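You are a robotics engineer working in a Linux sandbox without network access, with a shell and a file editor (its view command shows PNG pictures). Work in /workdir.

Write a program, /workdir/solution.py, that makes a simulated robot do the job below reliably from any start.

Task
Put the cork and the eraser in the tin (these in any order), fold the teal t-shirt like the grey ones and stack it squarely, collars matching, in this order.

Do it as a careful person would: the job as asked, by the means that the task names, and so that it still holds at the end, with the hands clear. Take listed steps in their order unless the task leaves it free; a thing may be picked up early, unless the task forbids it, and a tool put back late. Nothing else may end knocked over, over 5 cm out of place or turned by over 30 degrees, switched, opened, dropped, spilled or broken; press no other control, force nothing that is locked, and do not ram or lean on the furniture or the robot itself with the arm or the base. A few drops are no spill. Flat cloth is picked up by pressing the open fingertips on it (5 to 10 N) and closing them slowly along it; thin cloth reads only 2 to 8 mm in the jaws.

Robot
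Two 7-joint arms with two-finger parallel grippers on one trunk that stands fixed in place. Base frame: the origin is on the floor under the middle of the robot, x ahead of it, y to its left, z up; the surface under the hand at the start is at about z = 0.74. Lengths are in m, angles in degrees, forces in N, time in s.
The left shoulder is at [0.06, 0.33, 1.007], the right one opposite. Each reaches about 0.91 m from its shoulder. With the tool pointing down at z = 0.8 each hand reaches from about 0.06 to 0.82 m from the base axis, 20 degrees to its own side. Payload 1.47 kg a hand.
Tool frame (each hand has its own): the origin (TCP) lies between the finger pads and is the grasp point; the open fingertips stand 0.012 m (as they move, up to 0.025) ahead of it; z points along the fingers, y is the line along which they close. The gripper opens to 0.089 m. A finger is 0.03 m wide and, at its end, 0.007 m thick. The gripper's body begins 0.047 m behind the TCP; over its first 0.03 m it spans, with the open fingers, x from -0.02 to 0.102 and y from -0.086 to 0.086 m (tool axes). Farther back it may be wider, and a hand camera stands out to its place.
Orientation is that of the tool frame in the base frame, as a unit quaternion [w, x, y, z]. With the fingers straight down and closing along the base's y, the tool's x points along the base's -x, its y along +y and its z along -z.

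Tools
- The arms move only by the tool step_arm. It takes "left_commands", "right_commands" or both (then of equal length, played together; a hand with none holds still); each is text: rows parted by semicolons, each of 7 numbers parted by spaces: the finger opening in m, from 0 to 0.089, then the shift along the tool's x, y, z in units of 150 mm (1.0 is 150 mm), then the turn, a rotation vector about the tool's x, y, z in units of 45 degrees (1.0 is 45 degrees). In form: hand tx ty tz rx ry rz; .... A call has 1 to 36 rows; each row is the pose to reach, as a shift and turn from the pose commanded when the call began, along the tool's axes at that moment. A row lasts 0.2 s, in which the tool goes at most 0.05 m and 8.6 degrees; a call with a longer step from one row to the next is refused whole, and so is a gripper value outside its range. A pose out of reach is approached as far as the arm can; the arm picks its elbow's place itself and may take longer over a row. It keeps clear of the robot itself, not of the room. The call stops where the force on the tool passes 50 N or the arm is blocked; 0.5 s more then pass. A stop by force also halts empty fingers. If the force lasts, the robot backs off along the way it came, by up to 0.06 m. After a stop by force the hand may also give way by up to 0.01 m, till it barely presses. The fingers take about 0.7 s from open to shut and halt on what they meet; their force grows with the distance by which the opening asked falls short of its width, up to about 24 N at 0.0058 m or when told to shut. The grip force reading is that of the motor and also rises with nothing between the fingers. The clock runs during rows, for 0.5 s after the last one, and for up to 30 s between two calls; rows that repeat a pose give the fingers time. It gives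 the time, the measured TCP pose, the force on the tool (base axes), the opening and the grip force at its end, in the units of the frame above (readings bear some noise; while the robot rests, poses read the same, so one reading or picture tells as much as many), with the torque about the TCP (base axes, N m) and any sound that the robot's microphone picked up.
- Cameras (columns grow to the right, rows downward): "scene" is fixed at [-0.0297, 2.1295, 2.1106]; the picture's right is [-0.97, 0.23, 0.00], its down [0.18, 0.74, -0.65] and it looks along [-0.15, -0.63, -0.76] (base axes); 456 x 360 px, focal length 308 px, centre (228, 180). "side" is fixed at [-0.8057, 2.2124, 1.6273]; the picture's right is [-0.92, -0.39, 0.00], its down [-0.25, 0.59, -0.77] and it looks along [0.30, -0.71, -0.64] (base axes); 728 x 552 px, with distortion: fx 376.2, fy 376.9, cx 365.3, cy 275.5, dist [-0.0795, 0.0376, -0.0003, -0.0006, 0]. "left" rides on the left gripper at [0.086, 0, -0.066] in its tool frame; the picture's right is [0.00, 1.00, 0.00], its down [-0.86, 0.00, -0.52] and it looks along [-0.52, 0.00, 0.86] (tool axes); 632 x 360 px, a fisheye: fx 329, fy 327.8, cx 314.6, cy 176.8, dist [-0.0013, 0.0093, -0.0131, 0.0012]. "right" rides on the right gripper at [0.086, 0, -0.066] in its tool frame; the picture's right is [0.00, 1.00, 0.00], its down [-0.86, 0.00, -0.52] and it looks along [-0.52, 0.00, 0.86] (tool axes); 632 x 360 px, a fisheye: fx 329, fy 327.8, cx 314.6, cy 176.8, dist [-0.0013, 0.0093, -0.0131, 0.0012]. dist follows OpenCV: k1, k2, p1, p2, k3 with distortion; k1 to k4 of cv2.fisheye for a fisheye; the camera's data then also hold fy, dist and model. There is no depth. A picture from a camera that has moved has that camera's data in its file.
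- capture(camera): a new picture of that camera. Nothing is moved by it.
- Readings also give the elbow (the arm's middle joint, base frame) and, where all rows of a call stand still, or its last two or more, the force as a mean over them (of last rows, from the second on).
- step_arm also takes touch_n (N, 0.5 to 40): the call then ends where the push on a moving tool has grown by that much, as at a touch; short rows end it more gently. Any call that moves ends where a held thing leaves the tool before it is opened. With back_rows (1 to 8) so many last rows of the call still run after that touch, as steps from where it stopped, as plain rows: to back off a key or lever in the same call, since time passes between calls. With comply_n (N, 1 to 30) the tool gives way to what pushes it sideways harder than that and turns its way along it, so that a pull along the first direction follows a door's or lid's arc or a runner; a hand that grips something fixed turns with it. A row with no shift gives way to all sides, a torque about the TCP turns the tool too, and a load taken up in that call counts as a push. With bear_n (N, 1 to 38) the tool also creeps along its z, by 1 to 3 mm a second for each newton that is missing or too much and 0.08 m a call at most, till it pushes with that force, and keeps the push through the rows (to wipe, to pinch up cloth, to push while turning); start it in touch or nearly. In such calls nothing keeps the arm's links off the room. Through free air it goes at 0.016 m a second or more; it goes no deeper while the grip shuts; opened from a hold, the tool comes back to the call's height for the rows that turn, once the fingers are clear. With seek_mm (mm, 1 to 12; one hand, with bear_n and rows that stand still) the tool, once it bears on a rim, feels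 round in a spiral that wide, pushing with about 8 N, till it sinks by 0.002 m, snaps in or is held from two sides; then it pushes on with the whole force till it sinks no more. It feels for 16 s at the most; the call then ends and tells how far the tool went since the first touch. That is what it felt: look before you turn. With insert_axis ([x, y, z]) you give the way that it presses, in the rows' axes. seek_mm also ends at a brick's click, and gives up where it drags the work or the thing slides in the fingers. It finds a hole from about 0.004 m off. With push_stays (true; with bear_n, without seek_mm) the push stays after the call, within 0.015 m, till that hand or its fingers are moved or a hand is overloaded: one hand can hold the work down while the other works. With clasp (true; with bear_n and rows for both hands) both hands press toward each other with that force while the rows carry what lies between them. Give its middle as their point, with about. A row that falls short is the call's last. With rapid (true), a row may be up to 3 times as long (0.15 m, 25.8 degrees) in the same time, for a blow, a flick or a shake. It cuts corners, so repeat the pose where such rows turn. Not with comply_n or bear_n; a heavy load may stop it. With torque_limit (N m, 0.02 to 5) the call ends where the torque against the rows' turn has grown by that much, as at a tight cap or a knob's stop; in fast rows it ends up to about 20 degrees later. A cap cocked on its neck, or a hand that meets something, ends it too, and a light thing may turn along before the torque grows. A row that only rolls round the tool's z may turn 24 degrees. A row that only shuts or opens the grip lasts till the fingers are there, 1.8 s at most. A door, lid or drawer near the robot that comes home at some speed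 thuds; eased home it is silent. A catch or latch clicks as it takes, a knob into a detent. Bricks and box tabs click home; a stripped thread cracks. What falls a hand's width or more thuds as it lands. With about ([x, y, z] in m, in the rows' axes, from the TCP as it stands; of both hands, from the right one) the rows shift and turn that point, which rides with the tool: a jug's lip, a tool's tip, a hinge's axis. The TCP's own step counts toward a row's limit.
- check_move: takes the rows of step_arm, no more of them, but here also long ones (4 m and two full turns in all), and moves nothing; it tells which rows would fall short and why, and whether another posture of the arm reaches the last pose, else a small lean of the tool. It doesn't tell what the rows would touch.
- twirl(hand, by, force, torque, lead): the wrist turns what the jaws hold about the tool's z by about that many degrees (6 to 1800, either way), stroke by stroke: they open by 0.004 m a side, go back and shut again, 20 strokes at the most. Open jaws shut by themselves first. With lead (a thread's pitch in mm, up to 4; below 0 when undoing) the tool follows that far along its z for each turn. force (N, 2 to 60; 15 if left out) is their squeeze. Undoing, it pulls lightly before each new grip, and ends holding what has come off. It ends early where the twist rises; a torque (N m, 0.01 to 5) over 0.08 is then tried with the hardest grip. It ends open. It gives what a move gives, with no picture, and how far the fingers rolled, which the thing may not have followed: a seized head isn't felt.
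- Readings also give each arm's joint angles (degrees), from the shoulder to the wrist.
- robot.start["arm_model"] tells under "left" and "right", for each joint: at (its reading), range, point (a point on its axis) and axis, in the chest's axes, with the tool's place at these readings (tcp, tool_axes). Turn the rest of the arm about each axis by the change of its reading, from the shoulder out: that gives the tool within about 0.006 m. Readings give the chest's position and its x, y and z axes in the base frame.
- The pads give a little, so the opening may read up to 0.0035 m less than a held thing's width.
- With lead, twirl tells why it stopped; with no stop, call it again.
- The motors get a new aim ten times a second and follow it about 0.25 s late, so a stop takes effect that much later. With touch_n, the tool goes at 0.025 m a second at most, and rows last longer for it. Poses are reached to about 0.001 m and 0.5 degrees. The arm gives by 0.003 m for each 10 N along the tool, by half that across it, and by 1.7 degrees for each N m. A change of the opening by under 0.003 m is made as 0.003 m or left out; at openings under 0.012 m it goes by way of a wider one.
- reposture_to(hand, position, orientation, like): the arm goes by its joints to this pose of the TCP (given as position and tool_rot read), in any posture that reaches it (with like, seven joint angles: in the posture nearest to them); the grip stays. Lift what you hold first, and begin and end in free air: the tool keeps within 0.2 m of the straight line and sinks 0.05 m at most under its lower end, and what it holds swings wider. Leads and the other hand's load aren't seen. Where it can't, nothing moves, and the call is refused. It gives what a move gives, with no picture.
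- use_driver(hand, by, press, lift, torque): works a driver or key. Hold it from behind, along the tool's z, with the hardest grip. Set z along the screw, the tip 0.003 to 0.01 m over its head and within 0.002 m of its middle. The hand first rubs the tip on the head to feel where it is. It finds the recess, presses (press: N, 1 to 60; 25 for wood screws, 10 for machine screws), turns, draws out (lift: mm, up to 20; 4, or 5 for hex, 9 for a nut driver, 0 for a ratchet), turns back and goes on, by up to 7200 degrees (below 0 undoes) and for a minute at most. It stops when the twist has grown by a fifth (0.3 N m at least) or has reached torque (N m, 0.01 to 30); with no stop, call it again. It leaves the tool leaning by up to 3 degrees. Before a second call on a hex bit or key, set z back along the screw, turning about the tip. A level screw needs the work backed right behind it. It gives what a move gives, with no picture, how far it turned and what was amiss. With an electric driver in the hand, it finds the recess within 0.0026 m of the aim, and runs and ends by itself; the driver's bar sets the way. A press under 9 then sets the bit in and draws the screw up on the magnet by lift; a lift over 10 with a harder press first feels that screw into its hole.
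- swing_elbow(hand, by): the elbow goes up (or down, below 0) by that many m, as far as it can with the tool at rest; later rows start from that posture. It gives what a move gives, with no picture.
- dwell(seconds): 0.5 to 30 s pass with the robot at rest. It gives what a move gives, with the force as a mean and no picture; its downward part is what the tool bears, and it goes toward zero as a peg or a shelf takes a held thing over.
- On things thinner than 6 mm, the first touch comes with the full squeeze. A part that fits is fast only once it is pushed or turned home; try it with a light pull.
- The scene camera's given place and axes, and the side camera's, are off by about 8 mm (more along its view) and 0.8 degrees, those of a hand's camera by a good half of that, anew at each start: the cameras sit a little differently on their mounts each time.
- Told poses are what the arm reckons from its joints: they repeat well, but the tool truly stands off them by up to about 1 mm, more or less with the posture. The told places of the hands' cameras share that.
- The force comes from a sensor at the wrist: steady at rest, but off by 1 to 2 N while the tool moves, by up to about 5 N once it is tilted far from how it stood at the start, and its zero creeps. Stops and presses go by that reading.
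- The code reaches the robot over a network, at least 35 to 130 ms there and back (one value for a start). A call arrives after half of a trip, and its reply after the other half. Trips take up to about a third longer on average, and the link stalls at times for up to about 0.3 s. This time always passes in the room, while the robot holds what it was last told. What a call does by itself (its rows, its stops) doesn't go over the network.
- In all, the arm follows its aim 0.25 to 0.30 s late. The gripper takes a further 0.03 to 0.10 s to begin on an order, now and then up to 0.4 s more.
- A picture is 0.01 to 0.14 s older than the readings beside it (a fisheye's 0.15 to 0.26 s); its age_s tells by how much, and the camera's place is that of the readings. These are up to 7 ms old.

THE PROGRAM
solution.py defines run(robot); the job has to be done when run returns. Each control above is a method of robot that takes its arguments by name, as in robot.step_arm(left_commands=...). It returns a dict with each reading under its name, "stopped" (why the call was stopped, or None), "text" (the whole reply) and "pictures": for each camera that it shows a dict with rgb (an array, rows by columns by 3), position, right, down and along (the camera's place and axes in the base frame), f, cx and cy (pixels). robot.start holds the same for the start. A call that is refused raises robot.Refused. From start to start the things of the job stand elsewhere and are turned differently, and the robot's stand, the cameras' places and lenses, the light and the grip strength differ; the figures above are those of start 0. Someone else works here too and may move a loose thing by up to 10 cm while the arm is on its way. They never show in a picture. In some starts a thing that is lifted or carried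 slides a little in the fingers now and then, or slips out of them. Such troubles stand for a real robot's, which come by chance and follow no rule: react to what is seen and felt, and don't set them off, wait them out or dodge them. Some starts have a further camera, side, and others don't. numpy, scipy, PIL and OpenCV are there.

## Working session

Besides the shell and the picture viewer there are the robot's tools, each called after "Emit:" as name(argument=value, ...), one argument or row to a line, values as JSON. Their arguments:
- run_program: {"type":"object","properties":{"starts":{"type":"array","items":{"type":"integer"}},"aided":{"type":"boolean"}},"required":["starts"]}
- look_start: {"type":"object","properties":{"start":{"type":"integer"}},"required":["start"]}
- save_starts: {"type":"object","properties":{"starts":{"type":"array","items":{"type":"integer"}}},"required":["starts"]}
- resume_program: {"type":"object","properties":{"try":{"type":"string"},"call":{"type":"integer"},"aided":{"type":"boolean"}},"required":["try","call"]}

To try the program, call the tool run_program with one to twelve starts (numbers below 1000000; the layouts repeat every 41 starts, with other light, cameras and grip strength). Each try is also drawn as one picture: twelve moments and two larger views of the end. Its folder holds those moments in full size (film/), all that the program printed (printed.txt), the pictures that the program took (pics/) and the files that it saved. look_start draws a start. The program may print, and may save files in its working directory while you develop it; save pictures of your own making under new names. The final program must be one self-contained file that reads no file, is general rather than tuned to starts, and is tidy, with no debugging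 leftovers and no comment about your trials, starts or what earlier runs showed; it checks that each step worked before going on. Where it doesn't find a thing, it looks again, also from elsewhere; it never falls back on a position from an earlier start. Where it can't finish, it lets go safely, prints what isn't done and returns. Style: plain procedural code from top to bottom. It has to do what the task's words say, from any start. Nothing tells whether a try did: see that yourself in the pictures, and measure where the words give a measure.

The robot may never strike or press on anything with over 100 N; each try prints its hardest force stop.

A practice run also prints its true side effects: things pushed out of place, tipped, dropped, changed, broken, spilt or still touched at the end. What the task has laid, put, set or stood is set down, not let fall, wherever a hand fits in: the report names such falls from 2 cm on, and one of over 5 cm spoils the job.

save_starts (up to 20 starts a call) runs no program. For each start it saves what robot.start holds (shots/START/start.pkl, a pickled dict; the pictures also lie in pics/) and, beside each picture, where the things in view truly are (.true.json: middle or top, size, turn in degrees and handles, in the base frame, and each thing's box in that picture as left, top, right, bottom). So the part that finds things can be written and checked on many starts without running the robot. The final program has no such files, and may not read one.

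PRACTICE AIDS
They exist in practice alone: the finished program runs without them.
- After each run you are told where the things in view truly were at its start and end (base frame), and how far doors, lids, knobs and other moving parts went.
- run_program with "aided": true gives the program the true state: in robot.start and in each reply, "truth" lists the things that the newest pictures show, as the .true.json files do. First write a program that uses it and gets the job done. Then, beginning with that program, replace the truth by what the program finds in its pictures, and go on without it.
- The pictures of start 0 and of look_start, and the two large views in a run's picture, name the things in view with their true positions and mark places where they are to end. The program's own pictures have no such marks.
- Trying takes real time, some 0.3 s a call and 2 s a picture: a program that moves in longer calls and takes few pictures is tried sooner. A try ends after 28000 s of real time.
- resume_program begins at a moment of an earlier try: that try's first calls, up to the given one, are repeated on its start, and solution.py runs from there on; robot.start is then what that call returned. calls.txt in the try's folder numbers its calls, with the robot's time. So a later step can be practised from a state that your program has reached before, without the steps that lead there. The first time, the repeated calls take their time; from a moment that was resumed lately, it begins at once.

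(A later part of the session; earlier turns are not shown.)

View /workdir/dev/m.jpg

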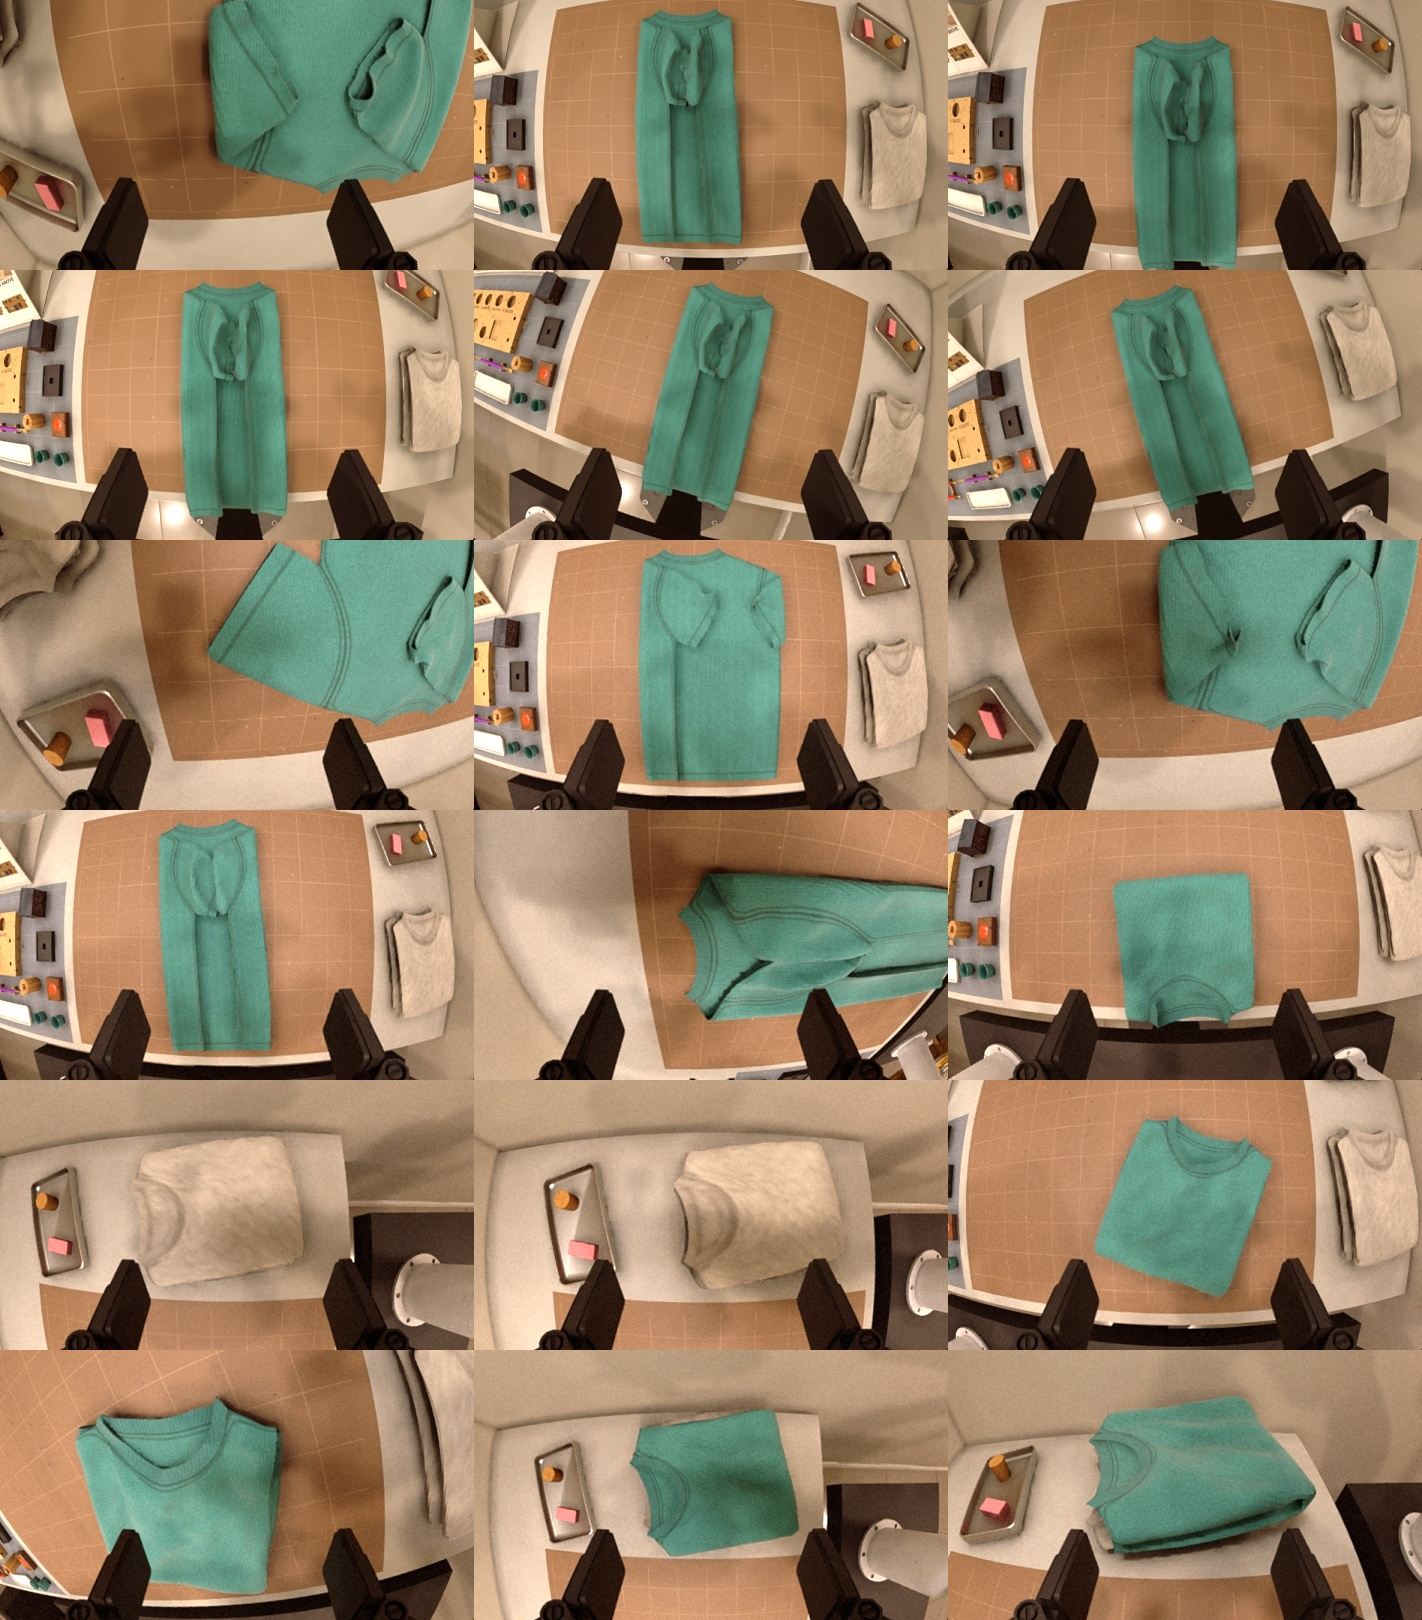

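```bash
cd /workdir; wc -l src/*.py; cat src/dev_head.py src/a_motion.py
```

```text
  292 src/a_motion.py
  320 src/b_vision.py
  183 src/c_tin.py
  146 src/d_fold.py
  188 src/d_stack.py
   26 src/dev_head.py
   42 src/e_run.py
    5 src/x1.py
   38 src/x2.py
   10 src/x3.py
   14 src/x4.py
   25 src/xc.py
 1289 total
import pickle as _pk, numpy as _np
_np.set_printoptions(precision=4, suppress=True, linewidth=220, legacy="1.25")
_LOG = open("log.txt", "w", buffering=1); _D = {"t": 0.0, "n": 0}
def log(*a): print("%6.1f" % _D["t"], *a, file=_LOG)
def dev_note(reply):
    _D["t"] = reply["time_s"]; _D["last"] = reply
    for line in reply["text"].split("\n"):
        if any(k in line for k in ("leant", "sound", "heard", "out of reach", "keeps clear", "short by")): log("!!", line[:160])
def dev_save(picture, fix):
    _D["n"] += 1
    _pk.dump(dict(pic=picture, fix=fix), open("v%02d.pkl" % _D["n"], "wb")); log("picture v%02d" % _D["n"])
    for t in _D.get("truth") or []:
        if "teal" in t["name"]: log("   truth", {k: t.get(k) for k in ("centre", "top_z", "corners")})
        if "folded" in t["name"] and t["centre"][2] > 0.76: log("   truth grey", t["centre"], t["yaw"])
def status(tag):
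    r = _D["last"]
    log(tag, *["| %s tip=%s F=%s w=%.4f" % (h[0], _np.round(tips_of(h) - [0, 0, TABLE], 4), _np.round(r[h + "_force"], 1), arm[h]["width"]) for h in HANDS])
def checkpoint(name):
    _pk.dump((arm, {k: v for k, v in room.items() if k != "tin view"}), open("state_%s.pkl" % name, "wb")); log("== checkpoint", name)
def restore(robot, run, name):
    a, r = _pk.load(open("/workdir/runs/%s/state_%s.pkl" % (run, name), "rb")); arm.update(a); room.update(r); note(robot.start)
def describe(tag, c):
    log(tag, c["origin"], "yaw %.1f len %.4f half %.4f" % (c["yaw"], c["length"], c["half"]))
    us = _np.arange(0.02, c["length"] - 0.02, 0.04)
    log("   left ", _np.round([side_of(c, 1, u, 0.01) * 1000 for u in us]), "right", _np.round([side_of(c, -1, u, 0.01) * 1000 for u in us]))
    log("   end  ", _np.round([end_of(c, v, 0.005) * 1000 for v in _np.arange(-0.08, 0.081, 0.02)]))
"""Put the cork and the eraser in the tin, then fold the teal t-shirt and stack it on the grey ones.

The shirt lies face down. Its sleeves and sides are folded in, its upper half is laid over the
lower one, and the bundle is turned on the mat and drawn onto the pile by both hands.
Lengths are in m, angles in degrees, places in the base frame.
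"""

import cv2
import numpy as np
from scipy.ndimage import map_coordinates
from scipy.optimize import least_squares, minimize
from scipy.spatial.transform import Rotation

HANDS = ("left", "right")
OPEN = 0.089
TABLE = 0.7405
UP = np.array([0.0, 0.0, 1.0])
SIDEWAYS = np.array([0.0, 1.0, 0.0])
CAMERA = np.array([0.086, 0.0, -0.066])
REST = {"left": np.array([0.3, 0.42, 1.05]), "right": np.array([0.36, -0.27, 1.03])}

arm = {}
room = {}


class Stuck(Exception):
    """The job cannot go on."""


# ---------------------------------------------------------------- geometry

def rot(axis, angle):
    return Rotation.from_euler(axis, angle, degrees=True).as_matrix()


def flat(angle):
    """Turn in the table's plane: its columns point along the angle and to the left of it."""
    return rot("z", angle)[:2, :2]


def heading(way):
    return np.degrees(np.arctan2(way[1], way[0]))


def wrap(angle, period=360):
    return (angle + period / 2) % period - period / 2


def above(xy, height):
    return np.array([xy[0], xy[1], TABLE + height])


def level(way):
    return np.append(way, 0)


def down(yaw, pitch=0.0):
    """Fingers down and closing across yaw; the camera is on the side opposite to yaw, and pitch swings the fingers there."""
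    return rot("z", yaw) @ np.diag([-1.0, 1.0, -1.0]) @ rot("y", pitch)


def finger_length(opening):
    return np.interp(opening, [0, 0.02, 0.04, 0.06, OPEN], [0.0245, 0.025, 0.0238, 0.021, 0.012])


def pose(tips, axes, opening):
    """The tool's place, axes and opening that put the middle of the fingertips at tips."""
    return tips - axes[:, 2] * finger_length(opening), axes, opening


def tips_of(hand):
    return arm[hand]["place"] + arm[hand]["axes"][:, 2] * finger_length(arm[hand]["width"])


def here(hand, shift=(0, 0, 0), opening=None):
    """The hand's present pose, shifted or with another opening."""
    now = arm[hand]
    return now["place"] + shift, now["axes"], now["asked"] if opening is None else opening


def spaced(ways, step=0.04, turn=7.0):
    """Rows through each hand's poses, the hands keeping pace with each other."""
    rows = {hand: [poses[0]] for hand, poses in ways.items()}
    for i in range(1, len(next(iter(ways.values())))):
        legs = {hand: (w[i][0] - w[i - 1][0], Rotation.from_matrix(w[i - 1][1].T @ w[i][1]).as_rotvec()) for hand, w in ways.items()}
        n = int(max(max(np.linalg.norm(d) / step, np.degrees(np.linalg.norm(r)) / turn) for d, r in legs.values())) + 1
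        for hand, (d, r) in legs.items():
            place, axes, opening = ways[hand][i - 1]
            change = ways[hand][i][2] - opening
            rows[hand] += [(place + f * d, axes @ Rotation.from_rotvec(f * r).as_matrix(), opening + f * change) for f in np.arange(1, n + 1) / n]
    return rows


# ---------------------------------------------------------------- the arms' postures

def shoulder(hand):
    return room["chest"] + arm[hand]["model"]["point"][0]


def forward(hand, joints):
    """For each posture: the tool's place and axes, and a point and the axis of each joint."""
    model = arm[hand]["model"]
    turn, shift = np.tile(np.eye(3), (len(joints), 1, 1)), np.tile(room["chest"], (len(joints), 1))
    points, axes = [], []
    for i in range(7):
        axis, point = np.array(model["axis"][i]), np.array(model["point"][i])
        points.append(turn @ point + shift)
        axes.append(turn @ axis)
        turn = turn @ Rotation.from_rotvec(np.radians(joints[:, i, None] - model["at"][i]) * axis).as_matrix()
        shift = points[-1] - turn @ point
    return turn @ model["tcp"] + shift, turn @ np.transpose(model["tool_axes"]), np.stack(points, 1), np.stack(axes, 1)


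def solve(hand, joints, goal, steps):
    """The nearest postures that reach the goal, and by how much each misses it."""
    for i in range(steps + 1):
        place, tool, points, axes = forward(hand, joints)
        error = np.hstack([goal[0] - place, Rotation.from_matrix(goal[1] @ tool.transpose(0, 2, 1)).as_rotvec()])
        if i < steps:
            jacobian = np.concatenate([np.cross(axes, place[:, None] - points), axes], 2)
            change = np.degrees(jacobian @ np.linalg.solve(jacobian.transpose(0, 2, 1) @ jacobian + 2e-4 * np.eye(6), error[..., None]))[..., 0]
            joints = joints + change / np.maximum(1, np.abs(change).max(1, keepdims=True) / 25)
    return joints, np.linalg.norm(error[:, :3], axis=1) + 0.1 * np.linalg.norm(error[:, 3:], axis=1)


def balls(hand, joints):
    """Centres and radii of balls that fill the arm."""
    place, tool, p, a = forward(hand, joints)
    sign = 1 if hand == "left" else -1
    bulge = p[:, 3] + 0.1 * sign * a[:, 3]
    waist = p[:, 4] - 0.18 * a[:, 4] * np.sign((a[:, 4] * (p[:, 4] - p[:, 3])).sum(1, keepdims=True))
    parts = [(p[:, 0], 0.06), ((p[:, 0] + p[:, 2]) / 2, 0.055), (p[:, 2], 0.05), (p[:, 3], 0.05), (bulge, 0.052),
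             (0.6 * bulge + 0.4 * waist + 0.025 * sign * a[:, 3], 0.052), (waist, 0.05), ((waist + p[:, 4]) / 2, 0.05),
             (p[:, 4], 0.05), (p[:, 4] + 0.05 * sign * a[:, 5], 0.045), (p[:, 4] - 0.03 * sign * a[:, 5], 0.045),
             (p[:, 6] - 0.1 * tool[:, :, 2], 0.05), (p[:, 6], 0.045), (place + tool @ [0, 0.04, -0.08], 0.035),
             (place + tool @ [0, -0.04, -0.08], 0.035), (place + tool @ CAMERA, 0.02)]
    return np.stack([centre for centre, _ in parts], 1), np.array([radius for _, radius in parts])


def wall_gap(hand, joints):
    """How far the arm keeps from the wall; the hand, whose place is known better than the elbow's, is given a credit."""
    centres, radii = balls(hand, joints)
    return (centres[..., 1] - radii + 0.025 * (np.arange(len(radii)) >= len(radii) - 5)).min(1) - room["wall"]


def arm_gap(first, second):
    """The least distance between two arms' balls over a motion."""
    apart = np.linalg.norm(first[0][:, :, None] - second[0][:, None], axis=3)
    return (apart - first[1][:, None] - second[1]).min()


def postures(hand, rows):
    """The best postures to begin the rows in, as (fault, merit, joint path); a fault of 0 is none."""
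    bearing = heading(rows[0][0] - shoulder(hand)) * (1 if hand == "right" else -1)
    seeds = np.array([[bearing + swing, 25, -swing, 100, 0, 70, wrist] for swing in range(-45, 111, 15) for wrist in (-110, 10, 130)])
    joints, miss = solve(hand, np.vstack([arm[hand]["joints"], seeds]), rows[0], 30)
    joints = wrap(joints[miss < 0.001] - [0, 0, 0, 90, 0, 0, 0]) + [0, 0, 0, 90, 0, 0, 0]
    joints = joints[[i for i in range(len(joints)) if (np.abs(joints[:i] - joints[i]).max(1, initial=0) > 4).all()]]
    if not len(joints):
        return []
    paths, worst = [], 0
    for row in rows:
        joints, miss = solve(hand, joints, row, 3)
        paths.append(joints)
        worst = np.maximum(worst, miss)
    limits, now = np.array(arm[hand]["model"]["range"]), arm[hand]["joints"]
    rated = []
    for path, miss in zip(np.stack(paths, 1), worst):
        on_the_way = wall_gap(hand, np.linspace(now, path[0], 10))
        leeway = np.minimum(path - limits[:, 0], limits[:, 1] - path).min()
        fault = (40 * max(0.04 - wall_gap(hand, path).min(), 0) + 40 * max(min(0.02, on_the_way[0]) - on_the_way.min(), 0)
                 + max(8 - leeway, 0) / 8 + 400 * max(miss - 0.001, 0))
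        merit = forward(hand, path)[2][:, 3, 2].min() - 0.1 * abs(path[0, 4]) / 90 - 0.03 * np.abs(path[0] - now).max() / 90
        rated.append((fault, merit, path))
    return sorted(rated, key=lambda option: option[0] - option[1])[:8]


def plan(ways):
    """The fault of the best postures for the hands' ways, and these postures."""
    rows = spaced(ways, 0.05, 10)
    options = {hand: postures(hand, rows[hand]) if hand in ways else [(0, 0, arm[hand]["joints"][None])] for hand in HANDS}
    bodies = {hand: [balls(hand, path) for _, _, path in options[hand]] for hand in HANDS}
    best = (np.inf, np.inf, None)
    for left, left_body in zip(options["left"], bodies["left"]):
        for right, right_body in zip(options["right"], bodies["right"]):
            fault = left[0] + right[0] + 30 * max(0.035 - arm_gap(left_body, right_body), 0)
            if fault - left[1] - right[1] < best[0]:
                best = (fault - left[1] - right[1], fault, {"left": left[2][0], "right": right[2][0]})
                room["why"] = "gap %.3f wall %.3f faults %.2f %.2f" % (arm_gap(left_body, right_body), wall_gap("right", right[2]).min(), left[0], right[0])  #DEV
    return best[1:]


# ---------------------------------------------------------------- moving

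def note(reply):
    for hand in HANDS:
        if hand + "_position" in reply:
            w, x, y, z = reply[hand + "_tool_rot"]
            arm[hand].update(place=np.array(reply[hand + "_position"], float), axes=Rotation.from_quat([x, y, z, w]).as_matrix(),
                             joints=np.array(reply[hand + "_joint angles"], float), width=reply[hand + "_gripper_width"],
                             force=np.array(reply[hand + "_force"], float))
    dev_note(reply)  #DEV
    return reply


def row_text(hand, rows):
    place, axes = arm[hand]["place"], arm[hand]["axes"]
    numbers = [(np.clip(g, 0, OPEN), *(axes.T @ (p - place) / 0.15), *(Rotation.from_matrix(axes.T @ a).as_rotvec(degrees=True) / 45)) for p, a, g in rows]
    return "; ".join(" ".join(f"{n:.5f}" for n in row) for row in numbers)


def play(robot, rows, **options):
    """Run the rows. False if the robot stopped or fell short."""
    count = len(next(iter(rows.values())))
    for part in np.array_split(np.arange(count), (count + 35) // 36):
        texts = {hand + "_commands": row_text(hand, [rows[hand][i] for i in part]) for hand in rows}
        reply = note(robot.step_arm(**texts, **options))
        for hand in rows:
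            arm[hand]["asked"] = rows[hand][part[-1]][2]
        short = max(np.linalg.norm(arm[hand]["place"] - rows[hand][part[-1]][0]) for hand in rows)
        if reply["stopped"] or (short > 0.009 and "bear_n" not in options):
            log("play ended: short %.4f" % short, (reply["stopped"] or "")[:150])  #DEV
            return False
    return True


def move(robot, ways, step=0.04, turn=7.0, wait=0, **options):
    """Move the hands on straight lines through their poses, and stay for wait rows."""
    rows = spaced({hand: [here(hand), *poses] for hand, poses in ways.items()}, step, turn)
    return play(robot, {hand: r[1:] + r[-1:] * wait for hand, r in rows.items()}, **options)


def rise(robot, hands, height=0.12):
    low = [hand for hand in hands if tips_of(hand)[2] < TABLE + height - 0.02]
    if low:
        move(robot, {hand: [here(hand, (TABLE + height - tips_of(hand)[2]) * UP)] for hand in low})


def reposture(robot, hand, goal, joints):
    x, y, z, w = Rotation.from_matrix(goal[1]).as_quat()
    try:
        reply = robot.reposture_to(hand=hand, position=goal[0].tolist(), orientation=[float(w), float(x), float(y), float(z)], like=joints.tolist())
    except robot.Refused as why:
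        log("refused", hand, why)  #DEV
        return False
    note(reply)
    return np.linalg.norm(arm[hand]["place"] - goal[0]) < 0.01


def rest(robot, hand):
    """Take a hand out of the way."""
    if np.linalg.norm(arm[hand]["place"] - REST[hand]) > 0.02:
        rise(robot, [hand])
        goal = (REST[hand], down(90 if hand == "left" else -90), arm[hand]["asked"])
        joints = plan({hand: [goal]})[1]
        if joints is not None:
            reposture(robot, hand, goal, joints[hand])


def get_ready(robot, ways):
    """Bring the hands to the first pose of their ways, in postures that suit the whole ways."""
    rise(robot, ways)
    for attempt in range(2):
        fault, joints = plan(ways)
        log("plan", list(ways), "%.2f" % fault, room.get("why"))  #DEV
        if joints is None:
            break
        def room_to_move(first):
            second = HANDS[first == "left"]
            swing = {hand: balls(hand, np.linspace(arm[hand]["joints"], joints[hand], 10)) for hand in HANDS}
            return min(arm_gap(swing[first], (swing[second][0][:1], swing[second][1])), arm_gap(swing[second], (swing[first][0][-1:], swing[first][1])))
        order = sorted(ways, key=room_to_move, reverse=True)
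        if attempt or room_to_move(order[0]) > 0.01:
            if all(reposture(robot, hand, ways[hand][0], joints[hand]) for hand in order):
                return
        for hand in HANDS:
            if len(ways) == 2 or hand not in ways:
                rest(robot, hand)
    raise Stuck("the arms do not reach the place")


def leaning(hand, tips, axes, about):
    """The axes, tipped about the given level axis just so far that the arm reaches the tips."""
    about = about * np.sign(about @ np.cross(tips - shoulder(hand), UP))
    for angle in range(46):
        tipped = Rotation.from_rotvec(about * angle, degrees=True).as_matrix() @ axes
        back = shoulder(hand) - tips + 0.272 * tipped[:, 2]
        along = back @ tipped[:, 2]
        if np.hypot(np.linalg.norm(back - along * tipped[:, 2]) - 0.076, along) < 0.625:
            break
    return tipped, angle
```

```bash
cd /workdir; cat src/b_vision.py
```

```text
# ---------------------------------------------------------------- cameras

def mounted(picture, fix):
    """The picture with its camera corrected by fix, a shift and a turn in the camera's axes."""
    axes = np.stack([picture["right"], picture["down"], picture["along"]], 1)
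    return dict(picture, eye=picture["position"] + axes @ fix[:3], axes=axes @ Rotation.from_rotvec(fix[3:]).as_matrix())


def bend(view, angle):
    return np.polyval([*view["dist"][::-1], 1], angle * angle)


def project(view, points):
    x, y, z = np.moveaxis((points - view["eye"]) @ view["axes"], -1, 0)
    radius = np.hypot(x, y) + 1e-12
    angle = np.minimum(np.arctan2(radius, z), 1.3)
    scale = angle * bend(view, angle) / radius
    return np.stack([view["cx"] + view["f"] * scale * x, view["cy"] + view["fy"] * scale * y], -1)


def on_level(view, pixels, height):
    """Where the pixels' rays meet the level at this height over the table."""
    a, b = (pixels[..., 0] - view["cx"]) / view["f"], (pixels[..., 1] - view["cy"]) / view["fy"]
    angle = radius = np.hypot(a, b) + 1e-12
    for _ in range(5):
        angle = radius / bend(view, angle)
    ray = np.stack([a * np.sin(angle) / radius, b * np.sin(angle) / radius, np.cos(angle)], -1) @ view["axes"].T
    return view["eye"] + ray * ((TABLE + height - view["eye"][2]) / np.minimum(ray[..., 2], -0.05))[..., None]


def sample(image, pixels):
    return map_coordinates(image, [pixels[..., 1], pixels[..., 0]], order=1)


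def developed(picture):
    """The picture with its tone, the log of its colours; what the dark fingers hide is NaN."""
    colours = cv2.GaussianBlur(picture["rgb"].astype(np.float32), (0, 0), 0.7)
    light = colours.max(2)
    dark = cv2.morphologyEx((light < 0.42 * np.median(light)).astype(np.uint8), cv2.MORPH_OPEN, np.ones((11, 11), np.uint8))
    tone = np.log(colours + 8)
    tone[cv2.dilate(dark, np.ones((9, 9), np.uint8)) > 0] = np.nan
    clear = cv2.erode(1 - dark, np.ones((15, 15), np.uint8), borderValue=0).astype(float)
    return dict(picture, colours=colours, tone=tone, clear=clear)


def snap(robot, hand):
    picture = robot.capture(camera=hand)["pictures"][hand]  #FINAL
    reply = robot.capture(camera=hand); picture = reply["pictures"][hand]; _D["truth"] = reply.get("truth")  #DEV
    dev_save(picture, arm[hand]["fix"])  #DEV
    return mounted(developed(picture), arm[hand]["fix"])


def look(robot, xy, yaw=-180, height=0.4, slant=0):
    """A view of the place from above by the right hand's camera."""
    for slant in range(slant, 50, 8):
        axes = down(yaw, 31 + slant)
        eye = above(xy + flat(yaw)[:, 0] * height * np.tan(np.radians(slant)), height)
        ways = {"right": [(eye - axes @ CAMERA, axes, OPEN)]}
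        if postures("right", ways["right"]):
            break
    rest(robot, "left")
    get_ready(robot, ways)
    if arm["right"]["asked"] < OPEN:
        move(robot, {"right": [here("right", opening=OPEN)]})
    return snap(robot, "right")


def plan_view(view, height, middle, yaw, reach, cell):
    """The view's grey tone laid on a level, rows running along yaw, and the place of each cell."""
    steps = np.arange(-round(reach / cell), round(reach / cell) + 1) * cell
    xy = middle + np.stack(np.meshgrid(steps, steps, indexing="ij"), -1) @ flat(yaw).T
    pixels = project(view, np.dstack([xy, np.full(xy.shape[:2], TABLE + height)])).astype(np.float32)
    return cv2.remap(view["tone"].mean(2), pixels[..., 0], pixels[..., 1], cv2.INTER_LINEAR, borderValue=np.nan), xy


def finger_ends(pictures):
    """The pixels of the open fingers' ends, which are dark in all pictures."""
    light = np.max([picture["rgb"].max(2) for picture in pictures], 0).astype(np.float32)
    ends = []
    for left in (110, 400):
        window = cv2.resize(light[200:300, left:left + 120], None, fx=4, fy=4)
        _, labels, stats, _ = cv2.connectedComponentsWithStats((window < 0.45 * np.median(window[:60])).astype(np.uint8))
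        if len(stats) < 2:
            return None
        finger = labels == 1 + stats[1:, cv2.CC_STAT_AREA].argmax()
        top = np.argmax(finger[:-24].sum(1) > 48)
        across = np.flatnonzero(finger[top + 24])
        if not 75 < len(across) < 125:
            return None
        ends.append([left + across.mean() / 4 - 0.375, 199.5 + top / 4])
    return np.array(ends)


def teal_edge(view):
    """The clearly seen pixels of the teal shirt's edge, and each pixel's distance inside that edge."""
    teal = cv2.resize(view["colours"][..., 1] - view["colours"][..., 0], None, fx=3, fy=3) > 1
    contours = cv2.findContours(teal.astype(np.uint8), cv2.RETR_EXTERNAL, cv2.CHAIN_APPROX_NONE)[0]
    inside = np.zeros(teal.shape, np.uint8)
    edge = np.zeros((0, 2))
    if contours:
        contour = max(contours, key=cv2.contourArea)
        cv2.drawContours(inside, [contour], 0, 1, -1)
        edge = (contour[::4, 0] - 1) / 3
    depth = np.minimum(cv2.distanceTransform(inside, cv2.DIST_L2, 0), 900) - np.minimum(cv2.distanceTransform(1 - inside, cv2.DIST_L2, 0), 900)
    depth = cv2.resize(depth - 0.5 * np.sign(depth), view["clear"].shape[::-1], interpolation=cv2.INTER_AREA) / 3
    return edge[sample(view["clear"], edge) > 0.99], depth


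def calibrate(pictures, place, axes):
    """The camera's error on its mount: the fingers have to show where they are, and the shirt alike in all pictures.

    place and axes are the tool's for the first picture.
    """
    edges = [teal_edge(picture) for picture in pictures]
    ends = finger_ends(pictures)
    fingers = place + np.array([[0.0132, -0.0495, 0.012], [0.0132, 0.0495, 0.012]]) @ axes.T
    pairs = [(i, j) for i in range(len(pictures)) for j in range(len(pictures)) if i != j]
    spread = np.repeat([0.004, 0.007] + [0.0005, 0.0015] * len(pictures), 3)

    def landings(x):
        views = [mounted(picture, x[:6] + own) for picture, own in zip(pictures, x[6:].reshape(-1, 6))]
        return [project(views[j], on_level(views[i], edges[i][0], 0.0025)) for i, j in pairs]

    def misfit(x, used):
        parts = [0.4 * np.arcsinh(sample(edges[j][1], pixels[keep])) for (_, j), pixels, keep in zip(pairs, landings(x), used)]
        if ends is not None:
            parts.append((project(mounted(pictures[0], x[:6]), fingers) - ends).ravel() / 0.7)
        return np.concatenate(parts + [x / spread])

    x = np.zeros(len(spread))
    for reach in (25, 3):
        used = [(sample(pictures[j]["clear"], pixels) > 0.99) & (np.abs(sample(edges[j][1], pixels)) < reach) for (_, j), pixels in zip(pairs, landings(x))]
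        x = least_squares(misfit, x, x_scale=spread, args=(used,)).x
    log("calibrated", x[:3] * 1000, np.degrees(x[3:6]), ends is not None)  #DEV
    return x[:6]


# ---------------------------------------------------------------- finding things

def hues(view):
    """How red and how yellow each pixel is."""
    return view["tone"][..., :2] - view["tone"][..., 1:]


def mat_hue(views):
    """The hue of the mat, from a band round the shirt."""
    bands = [hues(view)[np.abs(teal_edge(view)[1] + 14) < 8] for view in views]
    return np.nanmedian(np.concatenate(bands), axis=0)


def spot(views, name, near=None):
    """The middle and the long way of the cork or the eraser: close to near, or else on the mat. None if it is not seen."""
    best = None
    for view in views:
        red, yellow = np.moveaxis(np.nan_to_num(hues(view) - room["mat"], nan=-1), -1, 0)
        if name == "cork":
            tint, height = np.where(red > -0.03, yellow / 0.37, 0), 0.018
        else:
            tint, height = np.where((red > 0.06) & (yellow < 0), (red - yellow) / 0.45, 0), 0.009
        mask = cv2.morphologyEx((tint > 0.55).astype(np.uint8), cv2.MORPH_OPEN, np.ones((5, 5), np.uint8))
        like_mat = ((np.abs(red) < 0.07) & (np.abs(yellow) < 0.12)).astype(float)
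        for contour in cv2.findContours(mask, cv2.RETR_EXTERNAL, cv2.CHAIN_APPROX_NONE)[0]:
            pixels = contour[:, 0].astype(float)
            rim = on_level(view, pixels, height)[:, :2].astype(np.float32)
            middle, size, angle = cv2.minAreaRect(rim)
            strong = np.median(sample(tint, (pixels + pixels.mean(0)) / 2)) > 0.7
            if not (strong and 0.015 < min(size) < 0.042 and max(size) < 0.075 and cv2.contourArea(rim) > 3.5e-4):
                continue
            ring = project(view, above(middle, 0) + [rot("z", a)[:, 0] * 0.04 for a in range(0, 360, 15)])
            rank = sample(like_mat, ring).mean()
            if near is not None:
                rank += max(1.5 - np.linalg.norm(middle - near) / 0.11, 0)
            if rank > (best["rank"] if best else 0.35):
                best = {"middle": np.array(middle), "yaw": angle + 90 * (size[1] > size[0]), "rank": rank}
    return best


def find_tin(view, near, reach):
    """The middle and the long way of the tin, by the four straight edges of its rim. None if it is not seen."""
    cell, (a, b), best = 0.003, (27, 16), None
    for yaw in range(0, 180, 4):
        grey, xy = plan_view(view, 0.02, near, yaw, reach + 0.09, cell)
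        along, across = (slope / np.hypot(slope, 0.08) for slope in np.nan_to_num(np.gradient(grey)))
        ends = cv2.dilate(np.abs(cv2.blur(along, (int(1.6 * b), 1))), np.ones((3, 1), np.uint8))
        sides = cv2.dilate(np.abs(cv2.blur(across, (1, int(1.6 * a)))), np.ones((1, 3), np.uint8))
        score = (ends[:-2 * a, b:-b] * ends[2 * a:, b:-b] * sides[a:-a, :-2 * b] * sides[a:-a, 2 * b:]) ** 0.25
        i, j = np.unravel_index(score.argmax(), score.shape)
        if score[i, j] > (best["score"] if best else 0.6):
            best = {"middle": xy[i + a, j + b], "yaw": yaw, "score": score[i, j]}
    return best


def folded_outline(length, width):
    """Points round a folded t-shirt and round its collar, and at each the way to the darker side."""
    half = [(-0.5, 0), (-0.5, -0.38), (-0.43, -0.48), (0.39, -0.5), (0.44, -0.33), (0.28, -0.27), (0.2, -0.17), (0.16, -0.06)]
    corners = np.array(half + [(u, -v) for u, v in half[::-1]]) * [length, width]
    points, ways = [], []
    for i, (a, b) in enumerate(zip(corners[:-1], corners[1:])):
        side = np.linalg.norm(b - a)
        count = int(side / (0.0015 if 4 <= i <= 10 else 0.003))
        points += list(np.linspace(a, b, count, endpoint=False))
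        ways += [np.array([b[1] - a[1], a[0] - b[0]]) / side] * count
    return np.array(points), np.array(ways)


def find_pile(views, near, reach, size):
    """The top shirt of the pile: its middle, the way to its collar, its size and its height. None if it is not seen.

    size is a first guess; the height takes two views.
    """
    points, ways = folded_outline(*size)
    cell = 0.003
    border = int(size[0] / 2 / cell) + 3
    kernel = np.zeros((2 * border + 1, 2 * border + 1, 2), np.float32)
    np.add.at(kernel, tuple((np.round(points / cell).astype(int) + border).T), -ways)
    guesses = []
    for yaw in range(-180, 180, 5):
        score = 0
        for view in views:
            grey, xy = plan_view(view, 0.035, near, yaw, reach + 0.12, cell)
            slopes = np.nan_to_num(np.gradient(grey))
            slopes /= np.sqrt((slopes ** 2).sum(0) + 0.012 ** 2)
            score = score + cv2.filter2D(slopes[0], -1, kernel[..., 0]) + cv2.filter2D(slopes[1], -1, kernel[..., 1])
        guesses.append((score.max(), *xy[np.unravel_index(score.argmax(), score.shape)], yaw))
    greys = [view["tone"].mean(2) for view in views]
    unit = np.array([0.004, 0.004, 2, 0.005, 0.03, 0.03])

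    def misfit(x, start):
        px, py, yaw, height, *scale = start + x * unit
        match = 0
        for view, grey in zip(views, greys):
            rims = (np.c_[(points * scale + off * ways) @ flat(yaw).T + [px, py], np.full(len(points), TABLE + height)] for off in (-0.0025, 0.0025))
            light, dark = (sample(grey, project(view, rim)) for rim in rims)
            match += np.tanh(np.nan_to_num(light - dark) / 0.1).mean()
        return 0.002 * (x[3:] ** 2).sum() - match / len(views)

    best = None
    for _, *guess in sorted(guesses)[-5:]:
        start = np.array([*guess, 0.035, 1, 1])
        fit = minimize(misfit, np.zeros(6), (start,), "Nelder-Mead", options={"initial_simplex": np.vstack([np.zeros(6), np.eye(6)]), "xatol": 0.03})
        if -fit.fun > (best["score"] if best else 0.45):
            px, py, yaw, height, *scale = start + fit.x * unit
            best = {"middle": np.array([px, py]), "yaw": wrap(yaw), "height": height, "size": np.multiply(scale, size), "score": -fit.fun}
    return best


def find_wall(views, pile):
    """The y of the wall: just behind the table's long edge beyond the pile, else just behind the pile."""
    corner = pile["middle"][1] - np.abs(flat(pile["yaw"])[1]) @ pile["size"] / 2
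    edge = 0
    for view in views:
        grey, xy = plan_view(view, 0, np.array([pile["middle"][0] + 0.1, corner]), 0, 0.22, 0.002)
        edge = edge + np.median(np.abs(np.nan_to_num(np.gradient(grey, axis=1))), axis=0) / len(views)
    edge[(xy[0, :, 1] > corner - 0.01) | (xy[0, :, 1] < corner - 0.13)] = 0
    return xy[0, edge.argmax(), 1] - 0.012 if edge.max() > 0.008 else corner - 0.02


def cloth_outline(views, height):
    return np.concatenate([on_level(view, teal_edge(view)[0], height)[:, :2] for view in views])


def cloth_in(views, height, yaw=0.0, straight=0.5, guides=(-1, 1)):
    """The shirt as it lies, in a frame from the middle of its rear end along roughly yaw. None if it is not seen.

    straight is the part of its length, from the rear, whose sides are straight; guides are the sides that set the yaw.
    """
    rim = cloth_outline(views, height)
    if len(rim) < 200:
        return None
    for _ in range(3):
        u, v = (rim @ flat(yaw)).T
        rear, front = np.percentile(u, [2, 99.5])
        body = (u > rear + 0.03) & (u < rear + straight * (front - rear))
        middle = np.percentile(v[body], [5, 95]).mean() if body.any() else 0
        sides = {sign: body & (sign * (v - middle) > 0.04) for sign in (-1, 1)}
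        end = (u < rear + 0.025) & (np.abs(v - middle) < 0.06)
        if min(part.sum() for part in (*sides.values(), end)) < 15:
            return None
        right, left = (np.median(v[side]) for side in sides.values())
        origin = flat(yaw) @ [np.median(u[end]), (left + right) / 2]
        yaw += np.mean([heading([1, np.polyfit(u[sides[sign]], v[sides[sign]], 1)[0]]) for sign in guides])
    own = (rim - origin) @ flat(yaw)
    return {"origin": origin, "yaw": yaw, "length": np.percentile(own[:, 0], 99.5), "half": (left - right) / 2, "rim": own, "height": height}


def at(cloth, u, v):
    return cloth["origin"] + flat(cloth["yaw"]) @ [u, v]


def middle_of(cloth):
    return at(cloth, cloth["length"] / 2, 0)


def side_of(cloth, sign, u, reach=0.015):
    """How far out the cloth's edge lies on that side, around u."""
    rim = cloth["rim"]
    near = sign * rim[np.abs(rim[:, 0] - u) < reach, 1]
    return np.percentile(near[near > 0], 90) if (near > 0).any() else cloth["half"]


def end_of(cloth, v, reach=0.015):
    """How far the cloth's front end lies along it, around v."""
    rim = cloth["rim"]
    near = rim[(np.abs(rim[:, 1] - v) < reach) & (rim[:, 0] > 0.6 * cloth["length"]), 0]
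    return np.percentile(near, 90) if len(near) else cloth["length"]


def tip_of(cloth, sign):
    """The outermost point on that side."""
    return cloth["rim"][np.argsort(-sign * cloth["rim"][:, 1])[:3]].mean(0)


def still_there(view, cloth):
    """Whether the view shows the cloth's edge where it was measured."""
    seen = (cloth_outline([view], cloth["height"]) - cloth["origin"]) @ flat(cloth["yaw"])
    seen = seen[np.linalg.norm(at(cloth, 0, 0) + seen @ flat(cloth["yaw"]).T - view["eye"][:2], axis=1) < 0.2]
    gaps = np.linalg.norm(seen[:, None] - cloth["rim"], axis=2).min(1)
    log("still there?", len(seen), np.percentile(gaps, [50, 75, 90]) if len(seen) else None)  #DEV
    return len(seen) > 20 and np.median(gaps) < 0.008
```

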